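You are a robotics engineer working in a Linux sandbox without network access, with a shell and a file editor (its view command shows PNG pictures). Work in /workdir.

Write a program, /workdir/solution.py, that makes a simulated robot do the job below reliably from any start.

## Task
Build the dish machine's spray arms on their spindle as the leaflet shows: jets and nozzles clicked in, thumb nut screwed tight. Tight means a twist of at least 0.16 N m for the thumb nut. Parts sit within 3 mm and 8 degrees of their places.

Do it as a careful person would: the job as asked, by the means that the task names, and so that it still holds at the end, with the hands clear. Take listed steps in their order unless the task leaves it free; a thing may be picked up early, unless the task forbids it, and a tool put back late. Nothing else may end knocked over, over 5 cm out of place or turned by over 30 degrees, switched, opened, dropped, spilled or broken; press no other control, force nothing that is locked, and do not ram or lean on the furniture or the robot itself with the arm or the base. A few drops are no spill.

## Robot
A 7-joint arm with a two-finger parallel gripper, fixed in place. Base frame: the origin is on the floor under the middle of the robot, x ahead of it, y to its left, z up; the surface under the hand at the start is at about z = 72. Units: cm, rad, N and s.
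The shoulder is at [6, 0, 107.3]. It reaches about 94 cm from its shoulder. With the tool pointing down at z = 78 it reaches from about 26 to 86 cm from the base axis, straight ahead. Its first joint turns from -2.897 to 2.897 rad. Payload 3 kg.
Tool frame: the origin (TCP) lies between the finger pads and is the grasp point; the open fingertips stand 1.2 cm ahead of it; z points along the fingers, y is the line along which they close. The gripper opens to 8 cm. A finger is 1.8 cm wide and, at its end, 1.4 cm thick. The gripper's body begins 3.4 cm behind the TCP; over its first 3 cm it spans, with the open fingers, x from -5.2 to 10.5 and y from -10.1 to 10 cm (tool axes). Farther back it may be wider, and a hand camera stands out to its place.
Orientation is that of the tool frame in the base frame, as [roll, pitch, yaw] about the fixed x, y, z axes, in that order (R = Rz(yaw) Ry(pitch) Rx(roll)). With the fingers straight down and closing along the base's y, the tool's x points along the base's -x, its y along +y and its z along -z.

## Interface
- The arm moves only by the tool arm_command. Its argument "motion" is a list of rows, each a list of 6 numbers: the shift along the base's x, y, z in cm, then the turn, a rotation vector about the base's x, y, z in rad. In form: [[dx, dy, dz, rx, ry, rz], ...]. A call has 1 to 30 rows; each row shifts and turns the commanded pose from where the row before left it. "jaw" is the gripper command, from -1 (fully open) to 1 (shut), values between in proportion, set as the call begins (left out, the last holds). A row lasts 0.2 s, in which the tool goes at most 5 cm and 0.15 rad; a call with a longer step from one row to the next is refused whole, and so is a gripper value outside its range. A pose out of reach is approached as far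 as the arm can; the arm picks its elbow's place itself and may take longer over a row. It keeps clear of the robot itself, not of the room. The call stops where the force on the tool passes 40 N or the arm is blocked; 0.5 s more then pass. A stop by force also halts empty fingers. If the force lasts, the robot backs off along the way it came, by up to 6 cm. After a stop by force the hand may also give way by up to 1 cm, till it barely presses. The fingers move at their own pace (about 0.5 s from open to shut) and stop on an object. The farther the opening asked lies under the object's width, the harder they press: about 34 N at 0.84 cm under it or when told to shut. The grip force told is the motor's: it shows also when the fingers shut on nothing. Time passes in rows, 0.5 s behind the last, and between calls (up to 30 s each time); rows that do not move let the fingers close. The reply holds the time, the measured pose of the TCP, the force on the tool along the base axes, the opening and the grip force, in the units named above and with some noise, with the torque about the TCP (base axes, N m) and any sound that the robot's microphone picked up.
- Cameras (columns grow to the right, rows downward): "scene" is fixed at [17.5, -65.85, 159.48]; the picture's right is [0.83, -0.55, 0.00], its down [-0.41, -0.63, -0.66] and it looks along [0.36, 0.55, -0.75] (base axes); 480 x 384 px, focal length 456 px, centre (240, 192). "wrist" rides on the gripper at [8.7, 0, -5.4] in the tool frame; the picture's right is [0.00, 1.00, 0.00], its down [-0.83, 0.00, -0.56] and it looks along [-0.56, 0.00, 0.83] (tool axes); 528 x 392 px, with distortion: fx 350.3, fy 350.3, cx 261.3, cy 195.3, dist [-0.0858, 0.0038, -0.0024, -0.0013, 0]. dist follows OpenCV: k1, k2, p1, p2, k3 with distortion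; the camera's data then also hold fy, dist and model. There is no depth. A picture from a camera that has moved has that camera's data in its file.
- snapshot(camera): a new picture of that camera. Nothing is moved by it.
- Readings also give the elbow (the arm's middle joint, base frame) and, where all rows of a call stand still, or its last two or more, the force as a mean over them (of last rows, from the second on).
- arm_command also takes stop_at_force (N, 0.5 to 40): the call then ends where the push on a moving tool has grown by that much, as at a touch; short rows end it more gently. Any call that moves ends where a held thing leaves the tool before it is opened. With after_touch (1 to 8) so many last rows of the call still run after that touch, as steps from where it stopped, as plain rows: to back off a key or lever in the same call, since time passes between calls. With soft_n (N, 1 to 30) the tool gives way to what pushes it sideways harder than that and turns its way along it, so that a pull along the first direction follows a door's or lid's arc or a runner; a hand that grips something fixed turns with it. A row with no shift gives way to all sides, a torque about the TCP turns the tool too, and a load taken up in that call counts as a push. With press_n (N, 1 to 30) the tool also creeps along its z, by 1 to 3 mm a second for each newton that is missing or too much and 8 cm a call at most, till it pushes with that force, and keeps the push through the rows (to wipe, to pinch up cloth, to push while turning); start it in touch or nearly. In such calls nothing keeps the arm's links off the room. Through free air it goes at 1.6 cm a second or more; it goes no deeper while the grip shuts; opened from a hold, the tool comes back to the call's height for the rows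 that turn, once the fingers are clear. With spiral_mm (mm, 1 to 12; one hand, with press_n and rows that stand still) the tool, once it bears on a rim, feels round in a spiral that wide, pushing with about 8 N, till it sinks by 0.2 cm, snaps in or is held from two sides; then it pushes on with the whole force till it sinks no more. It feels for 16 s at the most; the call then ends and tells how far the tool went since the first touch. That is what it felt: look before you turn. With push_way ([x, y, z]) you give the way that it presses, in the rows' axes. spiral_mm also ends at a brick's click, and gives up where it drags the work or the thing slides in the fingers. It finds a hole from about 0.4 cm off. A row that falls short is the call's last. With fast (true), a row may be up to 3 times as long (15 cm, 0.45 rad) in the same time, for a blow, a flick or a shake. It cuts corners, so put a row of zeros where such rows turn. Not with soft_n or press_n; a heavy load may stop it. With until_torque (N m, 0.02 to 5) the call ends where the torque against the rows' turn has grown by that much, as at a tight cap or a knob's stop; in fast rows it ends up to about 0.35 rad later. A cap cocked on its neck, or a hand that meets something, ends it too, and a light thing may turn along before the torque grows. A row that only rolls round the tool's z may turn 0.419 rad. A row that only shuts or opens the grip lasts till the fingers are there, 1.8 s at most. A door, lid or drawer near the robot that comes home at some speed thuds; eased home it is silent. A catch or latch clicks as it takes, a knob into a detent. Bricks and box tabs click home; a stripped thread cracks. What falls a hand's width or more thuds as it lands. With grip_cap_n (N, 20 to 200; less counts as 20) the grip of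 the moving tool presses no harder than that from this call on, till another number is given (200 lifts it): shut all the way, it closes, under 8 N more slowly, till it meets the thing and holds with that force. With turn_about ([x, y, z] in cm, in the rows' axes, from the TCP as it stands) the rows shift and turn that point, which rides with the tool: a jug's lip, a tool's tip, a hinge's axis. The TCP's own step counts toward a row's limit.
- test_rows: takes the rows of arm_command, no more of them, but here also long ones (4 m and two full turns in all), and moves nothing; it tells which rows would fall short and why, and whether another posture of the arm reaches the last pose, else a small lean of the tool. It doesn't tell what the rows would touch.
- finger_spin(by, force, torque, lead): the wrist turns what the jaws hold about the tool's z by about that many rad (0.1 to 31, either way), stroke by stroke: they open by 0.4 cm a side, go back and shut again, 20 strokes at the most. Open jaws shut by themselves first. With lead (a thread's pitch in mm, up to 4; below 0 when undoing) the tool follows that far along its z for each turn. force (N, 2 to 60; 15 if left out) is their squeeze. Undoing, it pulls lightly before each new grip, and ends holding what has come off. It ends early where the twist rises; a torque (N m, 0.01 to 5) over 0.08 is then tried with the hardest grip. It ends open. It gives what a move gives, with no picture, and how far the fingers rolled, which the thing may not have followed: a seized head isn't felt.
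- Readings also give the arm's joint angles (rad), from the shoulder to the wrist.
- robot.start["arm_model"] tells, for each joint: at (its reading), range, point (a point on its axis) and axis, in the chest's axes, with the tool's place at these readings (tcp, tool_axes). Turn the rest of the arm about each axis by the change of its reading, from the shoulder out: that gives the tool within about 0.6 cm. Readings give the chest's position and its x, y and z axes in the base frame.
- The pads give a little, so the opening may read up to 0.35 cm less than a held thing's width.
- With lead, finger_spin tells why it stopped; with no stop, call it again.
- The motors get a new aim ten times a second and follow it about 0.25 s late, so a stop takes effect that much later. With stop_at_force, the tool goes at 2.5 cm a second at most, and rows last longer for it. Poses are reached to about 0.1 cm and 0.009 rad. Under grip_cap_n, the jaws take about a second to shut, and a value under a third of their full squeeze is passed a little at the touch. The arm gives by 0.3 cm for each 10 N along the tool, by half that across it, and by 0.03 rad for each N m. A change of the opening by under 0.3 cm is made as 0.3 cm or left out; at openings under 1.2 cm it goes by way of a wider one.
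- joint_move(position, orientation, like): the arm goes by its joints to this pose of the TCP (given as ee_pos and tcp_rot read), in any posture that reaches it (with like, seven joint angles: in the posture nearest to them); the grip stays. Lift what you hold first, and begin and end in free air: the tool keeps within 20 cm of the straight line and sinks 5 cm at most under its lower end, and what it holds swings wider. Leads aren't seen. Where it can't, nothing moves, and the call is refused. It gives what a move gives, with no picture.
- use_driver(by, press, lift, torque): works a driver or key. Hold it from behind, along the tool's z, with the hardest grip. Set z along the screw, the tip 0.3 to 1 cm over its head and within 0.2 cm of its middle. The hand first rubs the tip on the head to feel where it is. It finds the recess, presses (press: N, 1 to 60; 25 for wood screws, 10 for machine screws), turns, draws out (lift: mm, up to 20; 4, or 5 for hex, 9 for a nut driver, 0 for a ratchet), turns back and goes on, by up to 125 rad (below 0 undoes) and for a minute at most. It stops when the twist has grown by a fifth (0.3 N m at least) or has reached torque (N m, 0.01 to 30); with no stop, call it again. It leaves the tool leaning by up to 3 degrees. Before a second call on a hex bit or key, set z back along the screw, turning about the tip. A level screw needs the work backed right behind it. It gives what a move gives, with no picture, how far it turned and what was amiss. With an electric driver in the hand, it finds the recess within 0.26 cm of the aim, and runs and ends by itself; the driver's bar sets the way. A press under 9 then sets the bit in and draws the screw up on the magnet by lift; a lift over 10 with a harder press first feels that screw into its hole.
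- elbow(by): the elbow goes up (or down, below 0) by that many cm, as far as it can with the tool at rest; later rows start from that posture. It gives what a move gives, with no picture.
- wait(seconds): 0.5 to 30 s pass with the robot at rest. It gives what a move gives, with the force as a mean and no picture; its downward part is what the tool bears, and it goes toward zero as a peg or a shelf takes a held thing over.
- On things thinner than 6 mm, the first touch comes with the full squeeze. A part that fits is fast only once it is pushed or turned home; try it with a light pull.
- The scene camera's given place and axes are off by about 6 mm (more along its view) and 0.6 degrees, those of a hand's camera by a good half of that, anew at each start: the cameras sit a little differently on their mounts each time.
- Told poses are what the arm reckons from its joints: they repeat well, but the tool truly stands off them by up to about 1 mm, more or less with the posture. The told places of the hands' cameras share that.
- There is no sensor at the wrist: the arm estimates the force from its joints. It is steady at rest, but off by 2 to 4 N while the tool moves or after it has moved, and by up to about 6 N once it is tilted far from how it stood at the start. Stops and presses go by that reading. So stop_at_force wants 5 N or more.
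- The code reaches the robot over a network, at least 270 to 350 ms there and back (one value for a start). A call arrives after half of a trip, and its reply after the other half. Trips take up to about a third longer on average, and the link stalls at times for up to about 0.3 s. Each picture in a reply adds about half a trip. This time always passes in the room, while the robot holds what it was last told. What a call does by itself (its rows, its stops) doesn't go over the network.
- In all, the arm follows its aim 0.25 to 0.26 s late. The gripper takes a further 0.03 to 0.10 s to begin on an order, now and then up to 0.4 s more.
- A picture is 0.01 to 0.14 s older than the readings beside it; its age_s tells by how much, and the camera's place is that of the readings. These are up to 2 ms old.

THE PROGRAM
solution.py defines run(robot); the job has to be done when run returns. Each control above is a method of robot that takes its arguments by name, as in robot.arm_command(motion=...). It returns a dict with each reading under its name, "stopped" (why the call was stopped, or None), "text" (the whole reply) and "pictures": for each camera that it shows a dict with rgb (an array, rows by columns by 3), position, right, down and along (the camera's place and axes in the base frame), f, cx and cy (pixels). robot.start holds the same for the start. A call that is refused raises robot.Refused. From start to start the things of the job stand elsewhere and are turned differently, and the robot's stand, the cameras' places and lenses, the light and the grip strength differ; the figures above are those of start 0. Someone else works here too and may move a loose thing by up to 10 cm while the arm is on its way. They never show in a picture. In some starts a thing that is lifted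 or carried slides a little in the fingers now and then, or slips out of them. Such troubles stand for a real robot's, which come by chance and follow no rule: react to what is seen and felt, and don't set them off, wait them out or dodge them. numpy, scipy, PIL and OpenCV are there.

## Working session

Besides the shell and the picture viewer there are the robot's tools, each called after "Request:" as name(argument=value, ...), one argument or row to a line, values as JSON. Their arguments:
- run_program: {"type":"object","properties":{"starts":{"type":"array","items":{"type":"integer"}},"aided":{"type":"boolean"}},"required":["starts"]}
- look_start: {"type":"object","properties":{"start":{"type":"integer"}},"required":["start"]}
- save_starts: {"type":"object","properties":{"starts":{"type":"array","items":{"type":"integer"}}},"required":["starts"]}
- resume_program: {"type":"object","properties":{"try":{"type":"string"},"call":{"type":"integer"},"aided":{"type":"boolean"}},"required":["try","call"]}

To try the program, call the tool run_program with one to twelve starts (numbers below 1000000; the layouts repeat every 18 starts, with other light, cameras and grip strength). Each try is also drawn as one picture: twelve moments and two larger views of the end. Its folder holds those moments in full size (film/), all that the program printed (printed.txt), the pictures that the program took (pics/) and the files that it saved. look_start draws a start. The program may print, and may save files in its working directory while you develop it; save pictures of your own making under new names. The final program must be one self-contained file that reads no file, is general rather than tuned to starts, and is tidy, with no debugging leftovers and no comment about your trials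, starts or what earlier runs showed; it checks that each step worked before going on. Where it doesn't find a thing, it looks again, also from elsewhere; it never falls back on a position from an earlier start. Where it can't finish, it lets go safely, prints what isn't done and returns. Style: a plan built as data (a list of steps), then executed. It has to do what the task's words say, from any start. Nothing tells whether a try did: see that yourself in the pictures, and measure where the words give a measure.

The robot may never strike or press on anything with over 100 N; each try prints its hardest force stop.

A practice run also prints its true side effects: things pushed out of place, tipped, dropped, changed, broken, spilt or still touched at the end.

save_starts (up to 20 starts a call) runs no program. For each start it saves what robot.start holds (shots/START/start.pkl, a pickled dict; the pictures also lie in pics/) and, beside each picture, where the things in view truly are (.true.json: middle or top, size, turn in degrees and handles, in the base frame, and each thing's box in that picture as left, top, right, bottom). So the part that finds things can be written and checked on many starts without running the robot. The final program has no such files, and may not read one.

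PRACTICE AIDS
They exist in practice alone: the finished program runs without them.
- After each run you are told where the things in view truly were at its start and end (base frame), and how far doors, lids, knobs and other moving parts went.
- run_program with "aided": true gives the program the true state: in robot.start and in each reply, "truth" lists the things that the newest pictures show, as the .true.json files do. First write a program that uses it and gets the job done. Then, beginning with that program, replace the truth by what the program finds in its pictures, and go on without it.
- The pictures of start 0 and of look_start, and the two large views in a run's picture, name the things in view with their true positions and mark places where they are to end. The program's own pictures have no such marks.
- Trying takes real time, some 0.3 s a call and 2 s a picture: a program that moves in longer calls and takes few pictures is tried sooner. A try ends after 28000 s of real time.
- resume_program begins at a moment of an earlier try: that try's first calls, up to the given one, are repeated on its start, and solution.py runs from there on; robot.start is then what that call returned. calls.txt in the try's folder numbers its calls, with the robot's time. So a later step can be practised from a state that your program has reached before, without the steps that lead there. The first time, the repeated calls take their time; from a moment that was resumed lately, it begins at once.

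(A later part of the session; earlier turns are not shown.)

```bash
cd /workdir && cat src/b_vision.py
```

```text
# ------------------------------------------------------------------ vision

MOUNT = pose((8.655, 0, -5.32), np.c_[Y, np.cross(unit((-0.562, 0, 0.827)), Y), unit((-0.562, 0, 0.827))])

# One finger in the tool frame, with y counted from the face of its pad.
FINGER = [((-0.9, 0, -0.58), (0.9, 1.45, 1.15)),
          ((-0.95, 0.75, -1.5), (0.95, 2.3, -0.58)),
          ((-1.05, 1.2, -3.4), (1.05, 2.75, -1.5))]
PAD_EDGES = [((0.88, 0.925, -0.4), (0.88, 0.92, 0.85), Y),
             ((0.5, 0.77, -0.6), (-0.7, 0.77, -0.6), Y),
             ((0.82, 0.3, 1.0), (0.82, 0.75, 1.01), Z),
             ((-0.88, 0.2, -0.54), (-0.88, 0.6, -0.55), -X)]

# Hue and least saturation in the plane of log(red / green) and log(blue / green).
PAINTS = {"red": (-4 * DEG, 0.4), "orange": (-54 * DEG, 0.42), "brass": (-74 * DEG, 0.3),
          "green": (-136 * DEG, 0.35), "blue": (135 * DEG, 0.42)}


def ramp(values, start, end):
    return np.clip((values - start) / (end - start), 0, 1).astype("f4")


def finger_boxes(gap):
    boxes = np.array(FINGER) + Y * gap / 2
    return np.concatenate([boxes, np.sort(boxes * (1, -1, 1), axis=1)])


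def corners_of(boxes):
    picks = np.array(list(itertools.product((0, 1), repeat=3)))
    return boxes[:, picks, np.arange(3)]


def lookup(image, pixels):
    flat = pixels.astype("f4").reshape(-1, pixels.shape[-2], 2)
    values = cv2.remap(image, flat[..., 0], flat[..., 1], cv2.INTER_LINEAR, borderMode=cv2.BORDER_REPLICATE)
    return values.reshape(pixels.shape[:-1] + image.shape[2:])


def blot(image, pixels, margin=0):
    hull = cv2.convexHull(pixels.round().astype("i4"))
    cv2.fillConvexPoly(image, hull, 0)
    cv2.polylines(image, [hull], True, 0, 2 * margin + 1)


class Eye:
    """What is learnt about the wrist camera: where it sits, and how it shows white and the table."""

    def __init__(self):
        self.mount = MOUNT
        self.white = np.zeros(2)
        self.table = np.array([-0.2, 0.13])


class View:
    """One picture of the wrist camera."""

    def __init__(self, picture, gap, eye):
        self.eye, self.gap = eye, gap
        left, _, right = np.linalg.svd(np.c_[picture["right"], picture["down"], picture["along"]])
        self.tool = pose(picture["position"], left @ right) @ inv(MOUNT)
        self.focus = np.array([picture["f"], picture.get("fy", picture["f"])])
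        self.centre = np.array([picture["cx"], picture["cy"]])
        self.dist = picture.get("dist", np.zeros(5))
        self.size = np.array(picture["rgb"].shape[1::-1])
        smooth = cv2.GaussianBlur(picture["rgb"].astype("f4"), (0, 0), 0.7)
        self.tones = 16 * np.sqrt(smooth + 4)
        logs = np.log(smooth + 8)
        self.chroma, self.light = logs[..., [0, 2]] - logs[..., 1:2], logs.max(-1)
        self.free = np.ones(self.light.shape, "f4")
        self.layers = {}

    @property
    def camera(self):
        return self.tool @ self.eye.mount

    def pixels(self, points):
        """Where points given in the camera's frame fall in the picture."""
        xy = np.clip(points[..., :2] / np.maximum(points[..., 2:], 0.1), -1.3, 1.3)
        x, y = xy[..., 0], xy[..., 1]
        k1, k2, p1, p2, k3 = self.dist
        r2 = x * x + y * y
        gain = 1 + r2 * (k1 + r2 * (k2 + r2 * k3))
        return self.centre + self.focus * np.stack([x * gain + 2 * p1 * x * y + p2 * (r2 + 2 * x * x),
                                                    y * gain + 2 * p2 * x * y + p1 * (r2 + 2 * y * y)], -1)

    def project(self, points):
        return self.pixels(apply(inv(self.camera), points))

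    def frames(self, pixels, margin=3):
        inside = ((pixels > margin) & (pixels < self.size - 1 - margin)).all(-1)
        return inside & (lookup(self.free, pixels) > 0.5) if len(pixels) else inside

    def behind_fingers(self, points, margin=0.06):
        """Whether a finger stands between the camera and points given in the camera's frame."""
        origin, rays = self.eye.mount[:3, 3], points @ self.eye.mount[:3, :3].T
        boxes = finger_boxes(self.gap) + np.array([[-margin], [margin]])
        cuts = (boxes - origin) / (rays[:, None, None] + 1e-9)
        enter, leave = cuts.min(2).max(-1), cuts.max(2).min(-1)
        return ((enter < leave) & (enter < 1)).any(1)

    def shows(self, points, margin=3):
        local = apply(inv(self.camera), np.atleast_2d(points))
        return self.frames(self.pixels(local), margin) & ~self.behind_fingers(local)

    def layer(self, name):
        """How much each pixel looks like the named colour, from 0 to 1."""
        if name not in self.layers:
            self.layers[name] = self._paint(name)
        return self.layers[name]

    def _paint(self, name):
        if name == "clear":
            clear = np.ones(self.light.shape, "u1")
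            for box in corners_of(finger_boxes(self.gap)):
                blot(clear, self.project(apply(self.tool, box)))
            return cv2.erode(clear, np.ones((7, 7)), borderValue=0).astype("f4")
        if name == "black":
            usual = np.median(self.light[self.layer("clear") > 0])
            return ramp(usual - self.light, 0.45, 0.85) * (1 - self.layer("blue"))
        if name == "hole":
            filled = cv2.morphologyEx(self.light, cv2.MORPH_CLOSE, np.ones((17, 17)))
            return ramp(filled - self.light, 0.1, 0.5)
        chroma = self.chroma - self.eye.white
        if name in PAINTS:
            hue, least = PAINTS[name]
            along, across = chroma @ level(hue)[:2], chroma @ level(hue + math.pi / 2)[:2]
            return ramp(along, least - 0.09, least + 0.09) * ramp(abs(np.arctan2(across, along)), 0.55, 0.3)
        table = self.eye.table
        along, across = chroma @ table / (table @ table), abs(chroma @ unit((-table[1], table[0])))
        if name == "table":
            return ramp(along, 0.35, 0.65) * ramp(along, 2.2, 1.7) * ramp(across, 0.2, 0.1)
        return ramp(along, 0.65, 0.35) * ramp(norm(chroma, axis=-1), 0.4, 0.25)

    def without(self, things):
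        """The same picture with some things blotted out."""
        view = copy.copy(self)
        view.free = self.free.copy()
        for thing in things:
            for lump in (lump for solid in thing.shape.solids for lump in solid.lumps):
                points = apply(inv(self.camera) @ thing.at, lump)
                if (points[:, 2] > 1).any():
                    blot(view.free, self.pixels(points[points[:, 2] > 1]), 3)
        return view

    def contour(self, shape, T):
        """A shape's visible edges: their points, pixels, normals in the picture, and which are outline."""
        rows, outline = shape.edges(inv(T)[:3, 3])
        points = apply(T, rows[:, 0])
        pixels = self.pixels(points)
        way, out = [self.pixels(points + 0.02 * rows[:, k] @ T[:3, :3].T) - pixels for k in (1, 2)]
        normals = unit(way[:, ::-1] * (1, -1))
        normals *= np.where((normals * out).sum(1) < 0, -1, 1)[:, None]
        keep = self.frames(pixels) & (shape.on_fingers | ~self.behind_fingers(points))
        return rows[keep, 0], pixels[keep], normals[keep], outline[keep]

    def search(self, pixels, normals, reach, colour=None):
        """The likeliest edge along each normal: its offset in pixels and its contrast.

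        With a colour, only an edge where that colour ends counts.
        """
        steps = np.arange(-reach - 1.5, reach + 1.6, 0.5)
        line = pixels[:, None] + normals[:, None] * steps[:, None]
        beside = normals[:, None, ::-1] * (0.8, -0.8)
        image = self.layer(colour) if colour else self.tones
        profile = sum(lookup(image, line + k * beside) for k in (-1, 0, 1)) / 3
        drop = profile[:, :-2] - profile[:, 2:]
        slope = 60 * np.maximum(drop, 0) if colour else norm(drop, axis=2)
        before, here, after = slope[:, :-2], slope[:, 1:-1], slope[:, 2:]
        merit = (here >= before) * (here > after) * np.sqrt(here) * np.exp(-1.2 * (steps[2:-2] / reach) ** 2)
        best = np.arange(len(pixels)), merit.argmax(1)
        fine = 0.25 * (before - after)[best] / np.minimum((before + after - 2 * here)[best], -1e-6)
        return steps[2:-2][best[1]] + np.clip(fine, -0.3, 0.3), here[best] * (merit[best] > 0)


def adjust(sights, slack, passes, colour=None):
    """Finds the numbers x that lay shapes on their edges in the pictures.

    A sight is (view, shape, place), where place(x) is the shape's pose before the camera.
    slack tells how far each number may be from 0. A pass is (reach in cm, by colour or not).
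    """
    slack = np.asarray(slack, float)
    x = np.zeros(len(slack))
    for reach, by_colour in passes:
        ties = []
        for view, shape, place in sights:
            T = place(x)
            points, pixels, normals, outline = view.contour(shape, T)
            if by_colour:
                points, pixels, normals = points[outline], pixels[outline], normals[outline]
            if len(points) > 3:
                span = max(1.5, round(reach * view.focus[0] / norm(apply(T, shape.middle))))
                offsets, contrast = view.search(pixels, normals, span, colour if by_colour else None)
                ties.append((view, place, points, normals, (pixels * normals).sum(1) + offsets,
                             np.c_[ramp(contrast, 3, 14), np.full(len(points), 0.25 * span + 0.1)]))
        if not ties:
            break

        def misses(numbers):
            return np.concatenate([(view.pixels(apply(place(numbers), points)) * normals).sum(1) - wanted
                                   for view, place, points, normals, wanted, _ in ties])
        trust, scale = np.concatenate([tie[-1] for tie in ties]).T
        miss = misses(x)
        slopes = np.array([misses(x + 1e-4 * e) - miss for e in np.eye(len(x))]).T / 1e-4
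        step = np.zeros(len(x))
        for _ in range(4):
            weights = trust / (1 + ((miss + slopes @ step) / scale) ** 2) / (1 + scale) ** 2
            step = -np.linalg.solve(slopes.T * weights @ slopes + np.diag(slack ** -2),
                                    slopes.T * weights @ miss + x / slack ** 2)
        x = x + step
    return x


def edge_score(views, shape, T):
    """The share of a shape's edges that the pictures show, from 0 to 1."""
    found = []
    for view in views:
        _, pixels, normals, _ = view.contour(shape, inv(view.camera) @ T)
        if len(pixels) > 3:
            offsets, contrast = view.search(pixels, normals, 2)
            found.extend(ramp(contrast, 3, 10) * np.exp(-(offsets / 1.3) ** 2))
    return sum(found) / (len(found) + 5)


def paint_score(views, shape, T, colour):
    """How well a shape's silhouette and the patch of its colour cover each other, from 0 to 1."""
    ticks = np.linspace(-1.15, 1.15, 28) * shape.reach
    grid = np.stack(np.meshgrid(ticks, ticks), -1).reshape(-1, 2)
    grid, both, either = grid[norm(grid, axis=1) < ticks[-1]], 0, 1
    for view in views:
        local = inv(view.camera) @ T
        middle = apply(local, shape.middle)
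        sideways = unit(np.cross(middle, Y))
        points = middle + grid @ np.array([sideways, unit(np.cross(middle, sideways))])
        pixels = view.pixels(points)
        seen = view.frames(pixels) & ~view.behind_fingers(points)
        inside = shape.holds(apply(inv(local), points[:, None] + unit(points)[:, None] * ticks[2:-2, None])).any(1)
        paint = lookup(view.layer(colour), pixels)
        both, either = both + (inside * paint)[seen].sum(), either + np.maximum(inside, paint)[seen].sum()
    return both / either


def bore_score(views, T):
    """How clearly the nut shows a dark hole in a plain face, from 0 to 1."""
    scores, around = [], np.array([level(k * math.pi / 8) for k in range(16)])
    for view in views:
        facing = unit(apply(inv(T), view.camera[:3, 3]))[2]
        if abs(facing) > 0.4:
            hole, face = [lookup(view.light, view.project(apply(T, radius * around + Z * height)))
                          for radius, height in ([(0.2, 1.6), (1.1, 1.6)] if facing > 0 else [(0.2, 0), (1.35, 0.4)])]
            scores.append(ramp(np.median(face) - hole.mean(), 0.05, 0.3) * ramp(face.std(), 0.25, 0.1))
    return sum(scores) / (len(scores) + 0.3)


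def agreement(views, shape, T, colour):
    """How well the pictures bear out a shape at a pose, from 0 to 1."""
    edges = edge_score(views, shape, T)
    if shape is NUT:
        return 0.75 * edges + 0.25 * bore_score(views, T)
    return edges if colour == "grey" else (edges + paint_score(views, shape, T, colour)) / 2


ROUGH = [(0.9, True), (0.6, True), (0.35, True)]
FINE = [(0.25, False), (0.15, False), (0.08, False), (0.06, False)]


def fit(views, shape, T, slack, passes, colour=None):
    """The pose near T that suits the pictures; slack is for a shift and a turn in base axes."""
    pivot = apply(T, shape.middle)
    sights = [(view, shape, lambda x, back=inv(view.camera): back @ nudged(T, x, pivot)) for view in views]
    return nudged(T, adjust(sights, slack, passes, colour), pivot)


def fit_held(view, shape, hold):
    """How a part lies between the pads, as (score, pose in the tool): as it did before, unless it clearly slid."""
    pivot = apply(hold, Z * np.mean(shape.band))

    def refined(start, shift, turn, passes):
        slack = [shift, 0.02, shift, 0.01, turn, 0.1 if shape.sockets else 0.01]
        sights = [(view, shape, lambda x: inv(view.eye.mount) @ nudged(start, x, pivot))]
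        found = nudged(start, adjust(sights, slack, passes), pivot)
        return edge_score([view], shape, view.tool @ found), found
    kept = refined(hold, 0.03, 0.02, FINE)
    slid = max((refined(nudged(hold, np.array([x, 0, z, 0, turn, 0]), pivot), 0.3, 0.2, [(0.35, False)] + FINE)
                for x, z in ((0, 0), (0.4, 0), (-0.4, 0), (0, 0.4), (0, -0.4)) for turn in (0, 0.25, -0.25)),
               key=lambda found: found[0])
    return slid if slid[0] > kept[0] + 0.12 else kept


def pad_shape():
    rows = [(start + s * (end - start), unit(end - start), out)
            for edge in np.array(PAD_EDGES) for side in (1, -1)
            for start, end, out in [(edge + np.outer((1, 1, 0), Y * OPEN / 2)) * (1, side, 1)]
            for s in np.linspace(0, 1, int(3 + 8 * norm(end - start)))]
    return Shape(Mark(rows), on_fingers=True)


PADS = pad_shape()


def calibrate(eye, views):
    """Finds the camera's true place on the hand, and its colours, from pictures with open fingers."""
    ticks = np.arange(-1.0, 1.01, 0.07)
    shifts = np.stack(np.meshgrid(ticks, ticks, np.arange(-1.3, 1.31, 0.13)), -1).reshape(-1, 1, 3)
    rows, light = PADS.solids[0].rims[::2], np.mean([view.light for view in views], 0)
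    inner, outer = [lookup(light, views[0].pixels(apply(inv(MOUNT), rows[:, 0] + k * rows[:, 2]) - shifts))
                    for k in (-0.08, 0.08)]
    rough = MOUNT @ pose(shifts[np.clip(outer - inner, -0.6, 0.6).mean(1).argmax(), 0])
    sights = [(view, PADS, lambda x: inv(nudged(rough, x, np.zeros(3)))) for view in views[:4]]
    eye.mount = nudged(rough, adjust(sights, [0.3] * 3 + [0.003] * 3, FINE[1:]), np.zeros(3))
    clear = views[0].layer("clear") > 0
    fingers = cv2.erode((~clear).astype("u1"), np.ones((19, 19)), borderValue=0) > 0
    eye.white = np.median([view.chroma[fingers] for view in views], (0, 1))
    ground = np.concatenate([view.chroma[clear][::20] for view in views]) - eye.white
    eye.table = np.median(ground[norm(ground, axis=1) > 0.13], 0)


def true_up(eye, views, things):
    """Refines the camera's turn on its mount, and large things that lie on the table, together."""
    start = eye.mount

    def placed(k, x):
        return nudged(things[k].at, np.r_[x[7 + 3 * k:9 + 3 * k], x[6], 0, 0, x[9 + 3 * k]])
    sights = [(view, PADS, lambda x: inv(nudged(start, x, np.zeros(3)))) for view in views[:4]]
    sights += [(view, thing.shape, lambda x, k=k, view=view:
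                inv(view.tool @ nudged(start, x, np.zeros(3))) @ placed(k, x))
               for k, thing in enumerate(things) for view in views if view.shows(thing.middle)[0]]
    x = adjust(sights, [0.1] * 3 + [0.003] * 3 + [0.08] + [0.5, 0.5, 0.05] * len(things), FINE[:3])
    eye.mount = nudged(start, x, np.zeros(3))
    for k, thing in enumerate(things):
        thing.at = placed(k, x)
```

```bash
cd /workdir && cat src/c_world.py
```

```text
# ------------------------------------------------------------------- world

@dataclass(eq=False)
class Thing:
    kind: str
    at: np.ndarray
    score: float = 0.0
    fitted: bool = False
    host: "Thing" = None
    rest: float = TABLE
    studied: bool = False

    @property
    def shape(self):
        return KINDS[self.kind][0]

    @property
    def colour(self):
        return KINDS[self.kind][1]

    @property
    def middle(self):
        return apply(self.at, self.shape.middle)

    @property
    def small(self):
        return self.shape.reach < 3


class Canvas:
    """Pictures laid together as a map seen from above, at a height that may vary over the map."""

    CELL = 0.25

    def __init__(self, views, height):
        self.views = views
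        spread = np.array([(x, y, 1) for x in (-0.8, 0.8) for y in (-0.6, 0.6)])
        rays = [(view.camera[:3, 3], spread @ view.camera[:3, :3].T) for view in views]
        feet = np.concatenate([eye + ray * (eye[2] - TABLE) / np.maximum(-ray[:, 2:], 0.6) for eye, ray in rays])
        self.origin = np.floor(feet.min(0)[:2])
        xy = np.stack(np.meshgrid(*[np.arange(a, b, self.CELL) for a, b in zip(self.origin, feet.max(0))]), -1)
        self.points = np.dstack([xy, height(xy) if callable(height) else np.full(xy.shape[:2], height)])
        self.pixels = [view.project(self.points).astype("f4") for view in views]
        self.nearness = [(30 / norm(self.points - view.camera[:3, 3], axis=-1)) ** 4 for view in views]

    def layer(self, name, hide=()):
        """The map of a colour, with the things in hide left out, and where it was seen at all."""
        total, weight = 0, 0
        for view, pixels, nearness in zip(self.views, self.pixels, self.nearness):
            counts = lookup(view.layer("clear") * view.without(hide).free, pixels) * nearness
            total, weight = total + counts * lookup(view.layer(name), pixels), weight + counts
        return (total / (weight + 1e-3)).astype("f4"), weight > 0.01

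    def peaks(self, image, least, apart):
        """Places where the image is highest, best first."""
        size = 2 * int(apart / self.CELL) + 1
        image = image + np.linspace(0, 1e-3, image.size, dtype="f4").reshape(image.shape)
        tops = (image >= cv2.dilate(image, np.ones((size, size)))) & (image > least)
        return self.points[tops][np.argsort(-image[tops])]

    def stencil_match(self, image, shape, reach, headings):
        """The pose at which the image is most set within a flat shape and most clear around it."""
        ticks = np.arange(-reach, reach + 0.01, self.CELL)
        grid = np.stack(np.meshgrid(ticks, ticks, [0.3]), -1)[:, :, 0]
        best = (-1, None)
        for heading in headings:
            local = grid @ spin(Z * heading)
            inner = shape.holds(local).astype("f4")
            around = cv2.dilate(inner, np.ones((13, 13))) - cv2.dilate(inner, np.ones((3, 3)))
            if shape is LEAFLET_FOOT:
                around *= (local[..., 0] < 1.5) * np.where(abs(local[..., 1]) > shape.high[1], 5, 1)
            score = cv2.filter2D(image, -1, inner / inner.sum() - around / around.sum())
            spot = np.unravel_index(score.argmax(), score.shape)
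            if score[spot] > best[0]:
                best = (score[spot], pose((*self.points[spot][:2], TABLE), spin(Z * heading)))
        return best


def nearest_views(views, point, count=4):
    """The pictures that show a small thing at this point whole, nearest first."""
    spread = point + 1.3 * np.array([X, -X, Y, -Y])
    showing = [view for view in views if view.shows(spread).all()]
    return sorted(showing, key=lambda view: norm(view.camera[:3, 3] - point))[:count]


def guesses(shape):
    """The ways in which a small part may have come to rest."""
    tilts = (0, 40, 90) if shape.two_faced else (0, 45, 90, 135, 180)
    return [tipped(k * math.pi / 4, tilt * DEG) for tilt in tilts for k in range(8 if tilt % 180 else 1)]


def underside(shape, T):
    return apply(T, shape.skin)[:, 2].min()


def at_rest(shape, T, floor=TABLE):
    """The pose of rest on a flat top that is nearest to T."""
    tilt = 90 * DEG if shape in (JET, NOZZLE) else round(tilt_of(T) / (90 * DEG)) * 90 * DEG
    hinge = level(bearing(T[:3, 2]) + math.pi / 2)
    T = nudged(T, np.r_[0, 0, 0, hinge * (tilt - tilt_of(T))], apply(T, shape.middle))
    return shifted(T, Z * (floor - underside(shape, T)))


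class World:
    """The things that have been found, and the part of the table that is known to be bare."""

    SURE = 0.45

    def __init__(self):
        self.things = []
        self.bare = np.zeros((0, 2))
        self.last_seen = None

    def all(self, kind):
        return [thing for thing in self.things if thing.kind == kind]

    def one(self, kind):
        return self.all(kind)[0]

    def loose(self, kind):
        return [thing for thing in self.all(kind) if not thing.fitted]

    def fitted(self):
        return [thing for thing in self.things if thing.fitted]

    def lose(self, thing, near):
        self.things.remove(thing)
        self.last_seen = np.r_[near[:2], TABLE]

    def place(self, thing, at):
        """Notes a thing's new pose, and that of the parts fitted to it."""
        change = at @ inv(thing.at)
        for rider in [other for other in self.things if other.host is thing] + [thing]:
            rider.at = change @ rider.at

    def missing(self):
        return [kind for kind, (_, _, count) in KINDS.items() if len(self.all(kind)) < count]

    def ground(self, xy):
        """The height of what a part at these places rests on."""
        height = np.full(xy.shape[:-1], TABLE)
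        for rack in self.all("rack"):
            local = (xy - rack.at[:2, 3]) @ rack.at[:2, :2]
            height[(abs(local) < RACK.high[:2]).all(-1)] += RACK.high[2]
        return height

    def read(self, views, small=True):
        """Adds what is still missing and shows in these pictures."""
        for kind in self.missing():
            if KINDS[kind][0].reach > 3:
                self._find_large(views, kind)
        kinds = [kind for kind in self.missing() if KINDS[kind][0].reach < 3]
        if small and kinds:
            canvas = Canvas(views, lambda xy: self.ground(xy) + 1.0)
            for kind in kinds:
                self._find_small(canvas, kind)

    def _find_large(self, views, kind):
        shape, colour, count = KINDS[kind]
        flat, top, headings = shape, shape.seat or shape.high[2], np.arange(0, 180, 4) * DEG
        if kind == "spindle":
            top, headings = 0.5, [0]
        elif kind == "leaflet":
            if not self.all("spindle"):
                return
            flat, top = LEAFLET_FOOT, 0.5
            headings = bearing(self.one("spindle").middle) + np.arange(-60, 61, 3) * DEG
        canvas = Canvas(views, TABLE + top)
        while len(self.all(kind)) < count:
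            image, _ = canvas.layer(colour, [thing for thing in self.things if not thing.small])
            score, at = canvas.stencil_match(image, flat, math.ceil(flat.high[:2].max()) + 4, headings)
            at = fit(views, shape, at, [1, 1, 0.05, 0.002, 0.002, 0.1], ROUGH[:2] + FINE, colour)
            thing = Thing(kind, at, edge_score(views, shape, at))
            if score < 0.45 or thing.score < 0.4:
                return
            self.things.append(thing)

    def _find_small(self, canvas, kind):
        shape, colour, count = KINDS[kind]
        tall = self.all("leaflet") + self.fitted()
        arms = self.all("wash arm") + self.all("rinse arm")
        image, _ = canvas.layer(colour, self.things if kind == "nut" else tall + arms * (kind == "spacer"))
        blur = 0.45 * shape.high[0] / canvas.CELL
        seeds = list(canvas.peaks(cv2.GaussianBlur(image, (0, 0), blur), 0.2, shape.high[0])[:24])
        if kind == "nut":
            holes, _ = canvas.layer("hole", tall + arms + [thing for thing in self.things if thing.small])
            seeds += list(canvas.peaks(cv2.GaussianBlur(holes, (0, 0), 1.2), 0.12, 1.5)[:24])
        found = [self.identify(canvas.views, kind, seed) for seed in seeds if self.on_table(seed, 1.0)]
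        for thing in sorted(filter(None, found), key=lambda thing: -thing.score):
            apart = all(norm(other.middle - thing.middle) > 1.3 for other in self.things)
            if apart and thing.score > (0.3 if kind == "nut" else self.SURE) and len(self.all(kind)) < count:
                self.things.append(thing)

    def map_table(self, views):
        canvas = Canvas(views, TABLE)
        image, _ = canvas.layer("table")
        bare = cv2.erode((image > 0.5).astype("u1"), np.ones((5, 5)))
        _, labels, stats, _ = cv2.connectedComponentsWithStats(bare)
        main = labels == 1 + stats[1:, cv2.CC_STAT_AREA].argmax()
        self.bare = np.vstack([self.bare, canvas.points[::4, ::4, :2][main[::4, ::4]]])
        self.rim = cv2.convexHull(self.bare.astype("f4"))

    def on_table(self, point, margin):
        return cv2.pointPolygonTest(self.rim, (float(point[0]), float(point[1])), True) > margin

    def recognise(self, thing, views):
        """Sets a loose thing's pose by new pictures; False if they don't show it where it was."""
        views = [view.without(self.fitted()) for view in views]
        if thing.small:
            found = self.identify(views, thing.kind, thing.middle, thing.at)
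        else:
            at = fit(views, thing.shape, thing.at, [1, 1, 0.1, 0.01, 0.01, 0.1], ROUGH[1:] + FINE, thing.colour)
            found = Thing(thing.kind, at, edge_score(views, thing.shape, at))
        if found is None or found.score < self.SURE or norm(found.middle - thing.middle) > 2.5:
            return False
        thing.at, thing.score = found.at, found.score
        return True

    def follow_arms(self, views, held=()):
        """Finds how the fitted arms, which spin freely, are turned now."""
        centre = self.one("spindle").at[:3, 3]
        for arm in sorted((thing for thing in self.fitted() if thing.shape.sockets), key=lambda thing: -thing.rest):
            above = [thing for thing in self.fitted() if thing.at[2, 3] > arm.at[2, 3] + 0.1]
            clear = [view.without(above + list(held)) for view in views]

            def refined(at):
                at = fit(clear, arm.shape, at, [0.1, 0.1, 0.08, 0.004, 0.004, 0.1], [(0.5, False)] + FINE)
                return edge_score(clear, arm.shape, at), at
            heading = bearing(arm.at[:3, 0])
            turned = [pose((*centre[:2], arm.rest), spin(Z * (heading + turn * DEG))) for turn in range(-90, 90, 2)]
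            best = refined(turned[45])
            if best[0] < 0.5:
                seen = [view.without(list(held)) for view in views]
                turned.sort(key=lambda at: -edge_score(seen, arm.shape, at))
                best = max([(best[0] + 0.08, best[1])] + [refined(at) for at in turned[:4]], key=lambda found: found[0])
            arm.score = best[0]
            if best[0] > 0.35:
                self.place(arm, best[1])

    def identify(self, views, kind, seed, known=None):
        """The best pose of a small part near the seed, out of all the ways it may lie."""
        shape, colour, _ = KINDS[kind]
        views = nearest_views(views, seed)
        if not views:
            return None
        paint = None if kind == "nut" else colour
        rough = [(reach, bool(paint)) for reach, _ in ROUGH]
        floor = self.ground(seed[None, :2])[0]
        starts = [] if known is None else [known]
        for axes in guesses(shape):
            T = pose(seed - axes @ shape.middle, axes)
            starts.append(shifted(T, Z * (floor - underside(shape, T))))
        lift = 0.8 if len(views) > 1 else 0.1

        def best(poses, turn, passes, count):
            poses = [fit(views, shape, T, [1, 1, lift, turn, turn, 0.4], passes, paint) for T in poses]
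            scored = [Thing(kind, T, agreement(views, shape, T, colour)) for T in poses
                      if underside(shape, T) > TABLE - 0.6]
            return sorted(scored, key=lambda thing: -thing.score)[:count]
        likely = best(starts, 0.05, rough + FINE[:1], 4)
        return next(iter(best([thing.at for thing in likely], 0.2, FINE, 1)), None)
```

```bash
cd /workdir && cat src/d_arm.py
```

```text
# --------------------------------------------------------------------- arm

class Hitch(Exception):
    """Something did not go as planned; the step can be tried again."""


class Chain:
    """The arm's joints, for many postures at once."""

    def __init__(self, start):
        model, chest = start["arm_model"], np.array(start["chest position"])
        self.rest, (self.low, self.high) = np.array(model["at"]), np.array(model["range"]).T
        self.pivots, self.axes = np.array(model["point"]) + chest, unit(model["axis"])
        left, _, right = np.linalg.svd(np.array(model["tool_axes"]).T)
        self.tool = pose(model["tcp"] + chest, left @ right)
        self.cross = np.array([np.cross(np.eye(3), axis) for axis in self.axes])

    def forward(self, joints):
        """The tool's poses, and the pivots and axes of the joints."""
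        T = np.tile(np.eye(4), (len(joints), 1, 1))
        pivots, axes = [], []
        for turn, pivot, axis, cross in zip((joints - self.rest).T[..., None, None], self.pivots, self.axes, self.cross):
            pivots.append(T[:, :3, :3] @ pivot + T[:, :3, 3])
            axes.append(T[:, :3, :3] @ axis)
            T[:, :3, :3] = T[:, :3, :3] @ (np.eye(3) + np.sin(turn) * cross + (1 - np.cos(turn)) * cross @ cross)
            T[:, :3, 3] = pivots[-1] - T[:, :3, :3] @ pivot
        return T @ self.tool, np.stack(pivots, 1), np.stack(axes, 1)

    def approach(self, goals, joints, rounds, margin=0.0, upright=0.0):
        """Moves the joints towards the goals by the least turns; gives them and what is left to go."""
        low, high = self.low + margin, self.high - margin
        for count in range(rounds + 1):
            tools, pivots, axes = self.forward(joints)
            error = np.c_[(goals[:, :3, 3] - tools[:, :3, 3]) / 40,
                          Rotation.from_matrix(goals[:, :3, :3] @ tools[:, :3, :3].transpose(0, 2, 1)).as_rotvec()]
            if count == rounds:
                return joints, norm(error, axis=1)
            slopes = np.concatenate([np.cross(axes, tools[:, None, :3, 3] - pivots) / 40, axes], 2)
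            wish = -joints * np.eye(7)[2] * upright * (count < rounds - 8)
            error -= np.einsum("nij,ni->nj", slopes, wish)
            free = np.ones(joints.shape)
            for _ in range(2):
                some = slopes * free[..., None]
                pull = np.linalg.solve(some.transpose(0, 2, 1) @ some + 1e-3 * np.eye(6), error[..., None])
                step = (some @ pull)[..., 0] + wish
                free[((joints <= low) & (step < 0)) | ((joints >= high) & (step > 0))] = 0
            joints = np.clip(joints + step * np.minimum(1, 0.35 / (abs(step).max(1, keepdims=True) + 1e-9)), low, high)

    def postures(self, goals, present):
        """The best posture for each pose, and its strain: 0 is easy, infinite is out of reach."""
        goals = np.asarray(goals)
        wrists = goals[:, :3, 3] - 21 * goals[:, :3, 2]
        base = np.arctan2(wrists[:, 1], wrists[:, 0])
        heading = np.arctan2(-goals[:, 0, 1], goals[:, 1, 1])
        seeds = [np.tile(present, (len(goals), 1))]
        for swing, lap in ((0, 0), (0, 1), (1.9, 0), (-1.9, 0)):
            roll = wrap(base - heading - 0.75 * swing + 0.8) - 0.8
            roll = roll - lap * np.sign(roll + 0.8) * 2 * math.pi
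            seeds.append(np.column_stack(np.broadcast_arrays(base, 0.5, 0, 1.8, swing, 1.0, roll)))
        seeds = np.clip(np.concatenate(seeds), self.low, self.high)
        joints, error = self.approach(np.tile(goals, (5, 1, 1)), seeds, 32, margin=0.12, upright=0.3)
        room = np.minimum(joints - self.low, self.high - joints)
        strain = (ramp(room, 0.5, 0.1).sum(1) + 2 * ramp(joints[:, 3], 1.1, 0.6) + 2 * ramp(abs(joints[:, 2]), 0.2, 1.4)
                  + ramp(joints[:, 5], 0.5, 0.1))
        strain = np.where((error < 0.004) & (joints[:, 3] > 0.6) & (abs(joints[:, 2]) < 1.3), strain, np.inf)
        best = (strain + 0.15 * norm(joints - present, axis=1)).reshape(5, -1).argmin(0) * len(goals) + np.arange(len(goals))
        return joints[best], strain[best]


# The gripper's body, the camera and the last links, as boxes in the tool frame or the camera's.
BODY = np.array([((-2.1, -10.2, -6.4), (2.1, 10.2, -3.4)), ((-3.2, -10.2, -10.6), (3.2, 10.2, -6.4)),
                 ((-5.2, -1.8, -8.2), (-2, 1.8, -4.2)), ((2, -1.5, -10), (8.5, 1.5, -6.8)),
                 ((-4.6, -9, -16), (4.6, 4.6, -10.6)), ((-5.2, -5.2, -29), (5.2, 5.2, -16))])
CAMERA_BODY = np.array([((-1.5, -1.4, -2.7), (1.5, 1.4, 0.1))])
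BODY_CORNERS = np.vstack([*corners_of(BODY), apply(MOUNT, corners_of(CAMERA_BODY)[0])])


def box_distance(points, boxes):
    if not len(points):
        return 99.0
    outside = np.maximum(boxes[:, None, 0] - points, points - boxes[:, None, 1])
    worst = outside.max(-1)
    return worst.min() if worst.min() < 0 else norm(np.maximum(outside, 0), axis=-1).min()


class Obstacles:
    """Everything that the hand must keep clear of, as points, besides the table and the wall."""

    PEGS = np.array([(x, y, 2.55) for x in (-4, 4) for y in (-2.8, 2.8)])
    RIB = np.array([(x, y, -0.02) for x in (-0.4, 0.4) for y in np.arange(-2.4, 2.5, 0.4)])

    def __init__(self, things, without=()):
        clouds = [apply(thing.at, thing.shape.skin) for thing in things if thing not in without]
        for rack in (thing for thing in things if thing.kind == "rack"):
            clouds.append(apply(rack.at, self.PEGS))
            clouds += [apply(pose(thing.middle - 0.2 * Z, rack.at[:3, :3]), self.RIB) for thing in things
                       if thing.kind == "washer" and norm(thing.middle - rack.middle) < 9 and not thing.fitted]
        clouds += [apply(thing.at, BOLTS.skin) for thing in things if thing.kind == "spindle"]
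        self.points = np.concatenate(clouds)
        self.tree = cKDTree(self.points)
        self.leaflet = next(thing.at for thing in things if thing.kind == "leaflet")
        self.board = self.points[self.points[:, 2] > TABLE + 3][::4]

    def _room(self, points):
        return min(points[:, 2].min() - TABLE, 17 - apply(inv(self.leaflet), points)[:, 0].max())

    def fingers(self, tool, gap, with_table=True):
        boxes = finger_boxes(gap) + np.outer((0, 1), 0.05 * Z)
        near = self.points[self.tree.query_ball_point(tool[:3, 3], gap / 2 + 6.5)]
        room = box_distance(apply(inv(tool), near), boxes)
        return min(room, self._room(apply(tool, np.vstack(corners_of(boxes))))) if with_table else room

    def body(self, tool):
        corners = apply(tool, BODY_CORNERS)
        near = self.points[((self.points > corners.min(0) - 2) & (self.points < corners.max(0) + 2)).all(1)]
        local = apply(inv(tool), near)
        return min(box_distance(local, BODY), box_distance(apply(inv(MOUNT), local), CAMERA_BODY), self._room(corners))

    def links(self, pivots):
        spine = np.linspace(pivots[3], pivots[5], 8)
        return min(norm(self.board - spine[:, None], axis=2).min(), self._room(spine)) - 8

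    def load(self, shape, T):
        points = apply(T, shape.skin[::2])
        return min(self.tree.query(points, distance_upper_bound=5)[0].min() - 0.3, self._room(points))

    def hand(self, tool, gap, held=None):
        """The least room round the hand and what it holds, given as (shape, pose in the tool)."""
        room = min(self.fingers(tool, gap), self.body(tool))
        return min(room, self.load(held[0], tool @ held[1])) if held else room


def steps_between(a, b, stride=4.0, swing=0.13):
    shift, turn = b[:3, 3] - a[:3, 3], turn_between(a, b)
    count = max(1, math.ceil(max(norm(shift) / stride, norm(turn) / swing)))
    return [nudged(a, np.r_[shift, turn] * k / count) for k in range(1, count + 1)]


class Hand:
    """Moves the tool. Rows add up on the commanded pose, so that pose is kept here as aim."""

    def __init__(self, robot):
        self.robot, self.reply = robot, robot.start
        self.chain, self.eye = Chain(robot.start), Eye()
        self.aim, self.opening = self.measured, OPEN
        self.heard = ""

    @property
    def measured(self):
        return pose(self.reply["ee_pos"], Rotation.from_euler("xyz", self.reply["tcp_rot"]).as_matrix())

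    @property
    def joints(self):
        return np.array(self.reply["joint angles"])

    @property
    def gap(self):
        return self.reply["finger_gap"]

    def call(self, control, **arguments):
        try:
            self.reply = getattr(self.robot, control)(**arguments)
        except self.robot.Refused as refusal:
            raise Hitch(f"{control} was refused: {refusal}")
        self.heard += "".join(line for line in self.reply["text"].splitlines() if line.startswith("heard"))
        return self.reply

    def rows(self, poses):
        return [np.r_[b[:3, 3] - a[:3, 3], turn_between(a, b)].tolist() for a, b in zip([self.aim] + poses, poses)]

    def follow(self, poses, **options):
        """Runs through the poses, one to a row; False if it was stopped on the way."""
        for first in range(0, len(poses), 30):
            batch = poses[first:first + 30]
            reply = self.call("arm_command", motion=self.rows(batch), **options)
            if reply["stopped"] or "out of reach" in reply["text"]:
                self.aim = self.measured
                return False
            self.aim = batch[-1]
        return True

    def glide(self, poses):
        """A move through free air, which ends at rest."""
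        if not self.follow(poses + poses[-1:] * 2):
            raise Hitch(f"the arm did not get through: {self.reply['stopped'] or 'out of reach'}")
        off = np.r_[self.aim[:3, 3] - self.measured[:3, 3], turn_between(self.measured, self.aim)]
        if norm(off[:3]) > 0.25 or norm(off[3:]) > 0.016:
            goal, self.aim = self.aim, self.measured
            self.follow(steps_between(self.aim, goal) + [goal] * 2)

    def line(self, goal, stride=4.0):
        self.glide(steps_between(self.aim, goal, stride))

    def rise(self, by, stride=2.0):
        self.line(shifted(self.aim, Z * by), stride)

    def feel(self, goal, force, stride=0.3):
        """Goes straight for the goal; False if the push grew by that force before it."""
        return self.follow(steps_between(self.aim, goal, stride) + [goal], stop_at_force=force)

    def open(self, width):
        self.opening = float(np.clip(width, 0, OPEN))
        self.call("arm_command", motion=[[0.0] * 6], jaw=1 - 2 * self.opening / OPEN)

    def look(self):
        picture = self.robot.snapshot(camera="wrist")["pictures"]["wrist"]
        return View(picture, OPEN if self.opening == OPEN else self.gap, self.eye)

    def route(self, goal, posture, obstacles, held):
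        """A way to the goal that goes up, across and down, no higher than it has to; None if there is none."""
        start, gap = self.aim, max(self.gap, 1.0)
        least = min(1.2, *[obstacles.hand(end, gap, held) - 0.1 for end in (start, goal)]) if obstacles else 0
        low = max(start[2, 3], goal[2, 3])
        for height, detour in ((0, 0), (3, 0), (6, 0), (9, 0), (13, 0), (18, 0), (13, 15), (25, 15)):
            if height and low + height > TABLE + 40:
                continue
            up, over = [shifted(end, Z * (low + height - end[2, 3])) for end in (start, goal)]
            across = self._crossing(up, over, posture, detour)
            way = (steps_between(start, up) + [up] if up[2, 3] > start[2, 3] + 0.01 else []) + across
            way += [over] + steps_between(over, goal) if over[2, 3] > goal[2, 3] + 0.01 else []
            if obstacles is None or self._passes(way, obstacles, gap, held, least):
                return way
        return None

    def _crossing(self, a, b, posture, detour):
        """Straight from a to b, turning as the joints would on their own shortest way."""
        shares = np.linspace(0, 1, 40)[:, None]
        first = self.chain.approach(a[None], self.joints[None], 10)[0]
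        last = self.chain.approach(b[None], posture[None], 10)[0]
        poses = self.chain.forward(first + shares * (last - first))[0]
        slip_a, slip_b = turn_between(poses[0], a), turn_between(poses[-1], b)
        inward = -unit((a + b)[:3, 3] * (1, 1, 0)) * detour
        way, previous = [], a
        for T, (share,) in zip(poses, shares):
            T = pose(a[:3, 3] + share * (b - a)[:3, 3] + inward * math.sin(math.pi * share),
                     spin((1 - share) * slip_a + share * slip_b) @ T[:3, :3])
            if share == 1 or norm((T - previous)[:3, 3]) > 2.8 or norm(turn_between(previous, T)) > 0.09:
                way += steps_between(previous, T, 4.8, 0.145)
                previous = T
        return way

    def _passes(self, way, obstacles, gap, held, least):
        joints, previous = self.joints[None], self.aim
        for T in way:
            if any(obstacles.hand(between, gap, held) < least for between in steps_between(previous, T, 2.5, 0.1)):
                return False
            joints, error = self.chain.approach(T[None], joints, 5, margin=0.02)
            if error[0] > 0.02 or obstacles.links(self.chain.forward(joints)[1][0]) < 1:
                return False
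            previous = T
        return True

    def travel(self, goal, obstacles, held=None):
        """Goes to a pose by a clear way, and lifts the elbow there if it has sunk."""
        (posture,), (strain,) = self.chain.postures([goal], self.joints)
        way = self.route(goal, posture, obstacles, held) if strain < np.inf else None
        if way is None:
            raise Hitch("there is no clear way for the hand")
        self.glide(way)
        sunk = self.chain.forward(posture[None])[1][0, 3, 2] - self.reply["elbow"][2]
        if sunk > 2:
            self.call("elbow", by=float(sunk))
            self.aim = self.measured
            self.line(goal)
```

```bash
cd /workdir && cat src/e_plan.py
```

```text
# ---------------------------------------------------------------- planning

PAD_MIDDLE, PAD_HALF = np.array([0, 0, 0.3]), 0.9
PAD_CORNERS = np.array([(-0.9, 0, 1.2), (0.9, 0, 1.2)])
SIDEWAYS = -75 * DEG
USUAL_HOLD = pose((-1.15, 0, 0.8), hand_axes(0, SIDEWAYS).T)
TIPPING = 0.08
ROUND = np.arange(0, 360, 7.5) * DEG


@dataclass
class Grip:
    part: Thing
    tool: np.ndarray
    hold: np.ndarray
    width: float
    cost: float
    opening: float = OPEN


def hand_pitch(hold):
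    """The pitch that the hand has while a part held like this stands upright."""
    return math.atan2(-hold[0, 2], -hold[2, 2])


def upended(shape, T):
    """The same pose of a part that has two like faces, with the other face as its top."""
    return T @ pose(2 * shape.middle, spin(X * math.pi))


def closings(part):
    """The lines along which the fingers may close on a part: (direction, width, points of contact)."""
    shape, axes = part.shape, part.at[:3, :3]
    band = apply(part.at, np.outer(np.linspace(*shape.band, 9), Z))
    if shape.sockets:
        ways = [axes @ level((side + turn) * DEG) for side in (90, -90) for turn in (0, 14, -14, 27, -27)]
    else:
        first = unit(np.cross(axes[:, 2], Z if abs(axes[2, 2]) < 0.999 else X))
        ways = [spin(axes[:, 2] * turn * DEG) @ first for turn in range(0, 360, 15)]
    found = [(way, shape.width, band) for way in ways]
    if part.small:
        found += [(side * axes[:, 2], shape.high[2] - shape.low[2], part.middle[None]) for side in (1, -1)]
    return [closing for closing in found if abs(closing[0][2]) < 0.55]


def grips(part, to_fit):
    """The grips on a part that the table allows; with to_fit, only those it can be fitted with."""
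    shape, found = part.shape, []
    offsets = np.stack(np.meshgrid(np.arange(-14, 15) * 0.07, [0], np.arange(3, 22) * 0.06), -1).reshape(-1, 3)
    for (way, width, contacts), pitch in itertools.product(closings(part), np.arange(-45, 31, 5) * DEG):
        ahead = spin(-way * pitch) @ unit(way * way[2] - Z)
        axes = np.c_[np.cross(way, ahead), way, ahead]
        at = upended(shape, part.at) if shape.two_faced and (axes.T @ part.at[:3, 2]) @ (1, 0, -1) < 0 else part.at
        local = pose(axes=axes.T) @ shifted(at, -contacts.mean(0))
        inset = PAD_HALF - abs(offsets[:, None] + (contacts - contacts.mean(0)) @ axes - PAD_MIDDLE).max(-1)
        bite = ramp(inset, 0, 0.5).mean(1)
        height = contacts.mean(0)[2] - offsets @ axes[2]
        floor = TABLE + 0.1 + (width / 2 + 2.0) * abs(way[2])
        cost = np.where((bite > 0.2) & (height + (PAD_CORNERS @ axes[2]).min() > floor), 2.5 * (1 - bite), np.inf)
        cost += 0.3 * abs(offsets[:, 0]) + 3 * abs(way[2]) + 1.5 * (len(contacts) == 1) + 0.5 * pitch ** 2
        if to_fit:
            cost += fitting_cost(shape, local, offsets) if len(contacts) > 1 else np.inf
        while np.isfinite(cost).any():
            best = cost.argmin()
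            tool = pose(contacts.mean(0) - axes @ offsets[best], axes)
            found.append(Grip(part, tool, inv(tool) @ at, width, cost[best]))
            cost[height < height[best] + 0.3] = np.inf
    return found


def fitting_cost(shape, local, offsets=np.zeros((1, 3)), lenient=0.0):
    """How ill a hold suits the fitting of a part, for each offset of the part in the pads."""
    pitch, up = hand_pitch(local), local[:3, 2]
    proud = (PAD_MIDDLE - local[:3, 3] - offsets) @ up - PAD_HALF * abs(up).sum() + lenient
    off = max(0, abs(pitch) - lenient / 2)
    if shape in (JET, NOZZLE):
        cost = 3 * min(abs(pitch - SIDEWAYS) - lenient / 2, off)
        return np.where((proud > 0.1) & (cost < 0.7), cost, np.inf)
    if shape is NUT:
        centred = abs(local[0, 3] + offsets[:, 0]) < 0.04 + lenient
        return np.where((proud > 0) & centred & (off < 4 * DEG), 8 * off, np.inf)
    if shape.sockets:
        return np.where((proud > 0.3 - 4 * lenient) & (off < 31 * DEG), off + 2 * abs(local[1, 0]), np.inf)
    cost = min(abs(pitch - SIDEWAYS) + 0.3, off) if -92 * DEG - lenient < pitch < 31 * DEG + lenient else np.inf
    return np.where(proud > -0.2 - lenient, cost, np.inf)


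def aligned(tool, hold, seat):
    """The tool's pose changed just enough to stand a held part on a seat."""
    part = tool @ hold
    hinge = np.cross(part[:3, 2], seat[:3, 2])
    turn = unit(hinge) * math.atan2(norm(hinge), part[:3, 2] @ seat[:3, 2])
    return nudged(tool, np.r_[seat[:3, 3] - part[:3, 3], turn], part[:3, 3])


def laying(shape, hold, gap):
    """How to lay a held part on the table so that it is easy to fit next: (cost, hand's pose at heading 0)."""
    if shape in (JET, NOZZLE):
        rests = [(90, 12, 0)]
    elif shape is NUT:
        rests = [(0, 25, 0), (90, 9, 4), (180, 10, 9)]
    else:
        rests = [(0, 25, 0), (180, 25, 0), (90, 9, 2)] if shape.two_faced else [(0, 8, 0)]
    pitches = np.arange(-60, 31, 2) * DEG
    ups = np.array([hand_axes(0, pitch)[2] for pitch in pitches])
    part_low = (apply(hold, shape.skin) @ ups.T).min(0)
    hand_low = np.minimum((PAD_CORNERS @ ups.T).min(0) - 0.08, (BODY_CORNERS @ ups.T).min(0) - 0.25)
    fall, tilts = np.maximum(part_low - hand_low, 0), np.arccos(np.clip(ups @ hold[:3, 2], -1, 1)) / DEG
    cost = np.min([np.where(abs(tilts - tilt) < off, extra + abs(tilts - tilt) / off * 1.5, np.inf)
                   for tilt, off, extra in rests], 0) + np.where(fall < 0.5, 3 * fall, np.inf) + 0.3 * pitches ** 2
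    best = cost.argmin()
    return cost[best], pose(Z * (TABLE + 0.04 + fall[best] - part_low[best]), hand_axes(0, pitches[best]))


class Planner:
    """Picks poses for the hand that the arm reaches and that keep clear of things."""

    def __init__(self, hand, world):
        self.hand, self.world = hand, world

    def obstacles(self, *without, extra=()):
        return Obstacles(self.world.things + list(extra), without)

    def best(self, tools, costs, check, enough=6):
        """The cheapest of the poses, as (cost, index); check(index) adds to the cost, or is None if ruled out."""
        if not len(tools):
            return None
        joints, strain = self.hand.chain.postures(tools, self.hand.joints)
        costs = np.array(costs) + 0.5 * strain + 0.08 * norm(joints - self.hand.joints, axis=1)
        found = []
        for index in np.argsort(costs)[:np.isfinite(costs).sum()]:
            if len(found) >= enough or (found and costs[index] > min(found)[0]):
                break
            extra = check(index)
            if extra is not None:
                found.append((costs[index] + extra, index))
        return min(found, default=None)

    @staticmethod
    def crowding(obstacles, tool, gap, lifts=(0, 2, 5, 9), spare=0.12):
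        """A cost for little room round the hand at a pose and above it; None for too little."""
        body, fingers = 99, 99
        for lift in lifts:
            body = min(body, obstacles.body(shifted(tool, Z * lift)))
            fingers = min(fingers, obstacles.fingers(shifted(tool, Z * lift), gap, with_table=False))
            if body < 0.2 or fingers < spare:
                return None
        return 1.2 * ramp(body, 1.2, 0.2) + ramp(fingers, 0.5, 0.1)

    def grip(self, part, to_fit, extra=(), near=None):
        """The best grip on a part, to fit it with or else to lay it elsewhere; None if there is none."""
        obstacles = self.obstacles(part, extra=extra)
        options = grips(part, to_fit)
        for grip in options:
            if not to_fit:
                grip.cost += laying(part.shape, grip.hold, grip.width)[0]
            if near is not None:
                grip.cost += 2 * norm(turn_between(near, grip.tool))
        options = sorted((grip for grip in options if grip.cost < np.inf), key=lambda grip: grip.cost)[:900]
        overhead = Obstacles(self.world.all("leaflet") + [thing for thing in self.world.things + list(extra)
                                                          if thing.fitted], ())
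        if any(overhead.load(part.shape, shifted(part.at, Z * lift)) < 0.1 for lift in np.arange(2.5, 10)):
            return None

        def check(index):
            grip = options[index]
            for play, cost in ((1.5, 0), (0.7, 0.6)):
                crowding = self.crowding(obstacles, grip.tool, grip.width + play)
                if crowding is not None:
                    grip.opening = grip.width + play
                    return crowding + cost
            return None
        found = self.best([grip.tool for grip in options], [grip.cost for grip in options], check, 12)
        return options[found[1]] if found else None

    def seating(self, held, seat, spins=ROUND, sink=0.0, extra=(), without=()):
        """The best pose of the hand that brings a held part to a seat, as (cost, pose); None if there is none.

        The seat may give way by sink under the push.
        """
        obstacles = self.obstacles(held.part, *without, extra=extra)
        below = self.obstacles(held.part, *without, *self.world.fitted())
        tools = [seat @ pose(axes=spin(Z * turn)) @ inv(held.hold) for turn in spins]

        def check(index):
            if below.body(shifted(tools[index], -sink * Z)) < 0.15:
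                return None
            return self.crowding(obstacles, tools[index], held.width + 0.8, (0, 2, 5), -0.5)
        found = self.best(tools, np.zeros(len(tools)), check, 48)
        return found and (found[0], tools[found[1]])

    def working_arms(self):
        """The two arms as they will stand on the spindle, turned so that all their sockets are in reach."""
        axis, wash_arm, options = self.world.one("spindle").at[:3, 3], self.world.one("wash arm"), []
        for slant in (45, -45, 30, -30, 60, -60):
            heading = bearing(axis) + slant * DEG
            arms = [Thing(kind, pose(axis + Z * height, spin(Z * (heading + turn))), fitted=True)
                    for kind, height, turn in (("wash arm", 4.5, 0), ("rinse arm", 9.1, math.pi / 2))]
            found = [self.seating(Grip(wash_arm, None, USUAL_HOLD, 2.1, 0), arm.at @ pose((reach, 0, arm.shape.seat)),
                                  ROUND[::2], TIPPING * abs(reach), arms[:count + 1])
                     for count, arm in enumerate(arms) for reach in arm.shape.sockets]
            options.append((sum(seating[0] if seating else 10 for seating in found), arms))
        return min(options, key=lambda option: option[0])[1]

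    def spot(self, held, extra):
        """A pose of the hand that lays a held part on a bare place, from where it is easy to fit."""
        part, hold, gap = held.part, held.hold, held.width
        cost, laid = laying(part.shape, hold, gap)
        if cost == np.inf:
            return None
        obstacles, spots = self.obstacles(part), self.world.bare[::3]
        room = obstacles.tree.query(np.c_[spots, np.full(len(spots), TABLE + 0.5)])[0] - part.shape.reach
        costs = (0.04 * norm(spots - self.hand.aim[:2, 3], axis=1) + 0.06 * abs(norm(spots, axis=1) - 58)
                 + 3 * ramp(room, 8, 2) + 3 * ramp(norm(spots - self.world.one("spindle").at[:2, 3], axis=1), 29, 18))
        tried = []
        for spot in spots[room > 2][np.argsort(costs[room > 2])]:
            if len(tried) > 40:
                break
            if not self.world.on_table(spot, 9 + part.shape.reach / 2) or any(norm(spot - other) < 4 for other in tried):
                continue
            tried.append(spot)
            tools = [pose((*spot, 0), spin(Z * heading)) @ laid for heading in np.arange(0, 360, 30) * DEG]
            awkward = [(tool @ hold)[:2, 2] @ unit(spot) for tool in tools]

            def check(index):
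                tool = tools[index]
                crowding = self.crowding(obstacles, tool, gap + 1.2, (0, 3))
                later = Thing(part.kind, at_rest(part.shape, tool @ hold))
                return crowding if crowding is not None and self._can_go_on(part, later, extra) else None
            found = self.best(tools, awkward, check, 1)
            if found:
                return tools[found[1]]
        return None

    def _can_go_on(self, part, later, extra):
        before, part.at = part.at, later.at
        grip = self.grip(part, part.shape is not NUT or tilt_of(later.at) < 0.1, extra)
        part.at = before
        return grip is not None

    def viewpoint(self, point, distance, earlier=()):
        """A pose of the hand from which the camera sees a point, from another side than the earlier pictures."""
        obstacles, tools, costs, rays = self.obstacles(), [], [], []
        used = [unit(point - view.camera[:3, 3]) for view in earlier]
        for heading, pitch in itertools.product(np.arange(0, 360, 30) * DEG, np.arange(-30, 31, 10) * DEG):
            axes = hand_axes(heading + bearing(point), pitch)
            ray = axes @ MOUNT[:3, :3] @ unit((0, -0.12, 1))
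            rays.append(ray)
            tools.append(pose(point - ray * distance - axes @ MOUNT[:3, 3], axes))
            costs.append(2 * abs(math.acos(-ray[2]) - 0.5) + 0.25 * norm(turn_between(self.hand.aim, tools[-1]))
                         + 3 * sum(ramp(norm(ray - other), 0.7, 0) for other in used))

        def check(index):
            if obstacles.hand(tools[index], OPEN) < 1.5:
                return None
            sight = point - np.outer(np.arange(3, distance), rays[index])
            return 3 * ramp(obstacles.tree.query(sight)[0].min(), 1.5, 0.5)
        found = self.best(tools, costs, check, 4)
        return found and tools[found[1]]

    def turning(self, arm, angle):
        """The poses of the hand that, astride a fitted arm, turn it by an angle; None if there are none."""
        obstacles, shape = self.obstacles(arm), arm.shape
        centre = self.world.one("spindle").at[:3, 3]
        turns = np.linspace(0, angle, 2 + int(abs(angle) / (3 * DEG)))
        ways = [[nudged(arm.at @ pose((end * reach, 0, 1.6), hand_axes(heading)), np.r_[0, 0, 0, Z * turn], centre)
                 for turn in turns]
                for end in (1, -1) for reach in (0.6 * shape.high[0], shape.high[0] - 1.4) for heading in (0, math.pi)]

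        def check(index):
            way = ways[index]
            joints, strain = self.hand.chain.postures(way, self.hand.joints)
            costs = [self.crowding(obstacles, tool, 2 * shape.solids[1].high[1] + 1.6) for tool in way[::3] + way[-1:]]
            smooth = np.isfinite(strain).all() and abs(np.diff(joints, axis=0)).max() < 0.5
            return max(costs) + 0.5 * strain.max() if smooth and None not in costs else None
        found = self.best([way[0] for way in ways], np.zeros(len(ways)), check, 8)
        return found and ways[found[1]]
```

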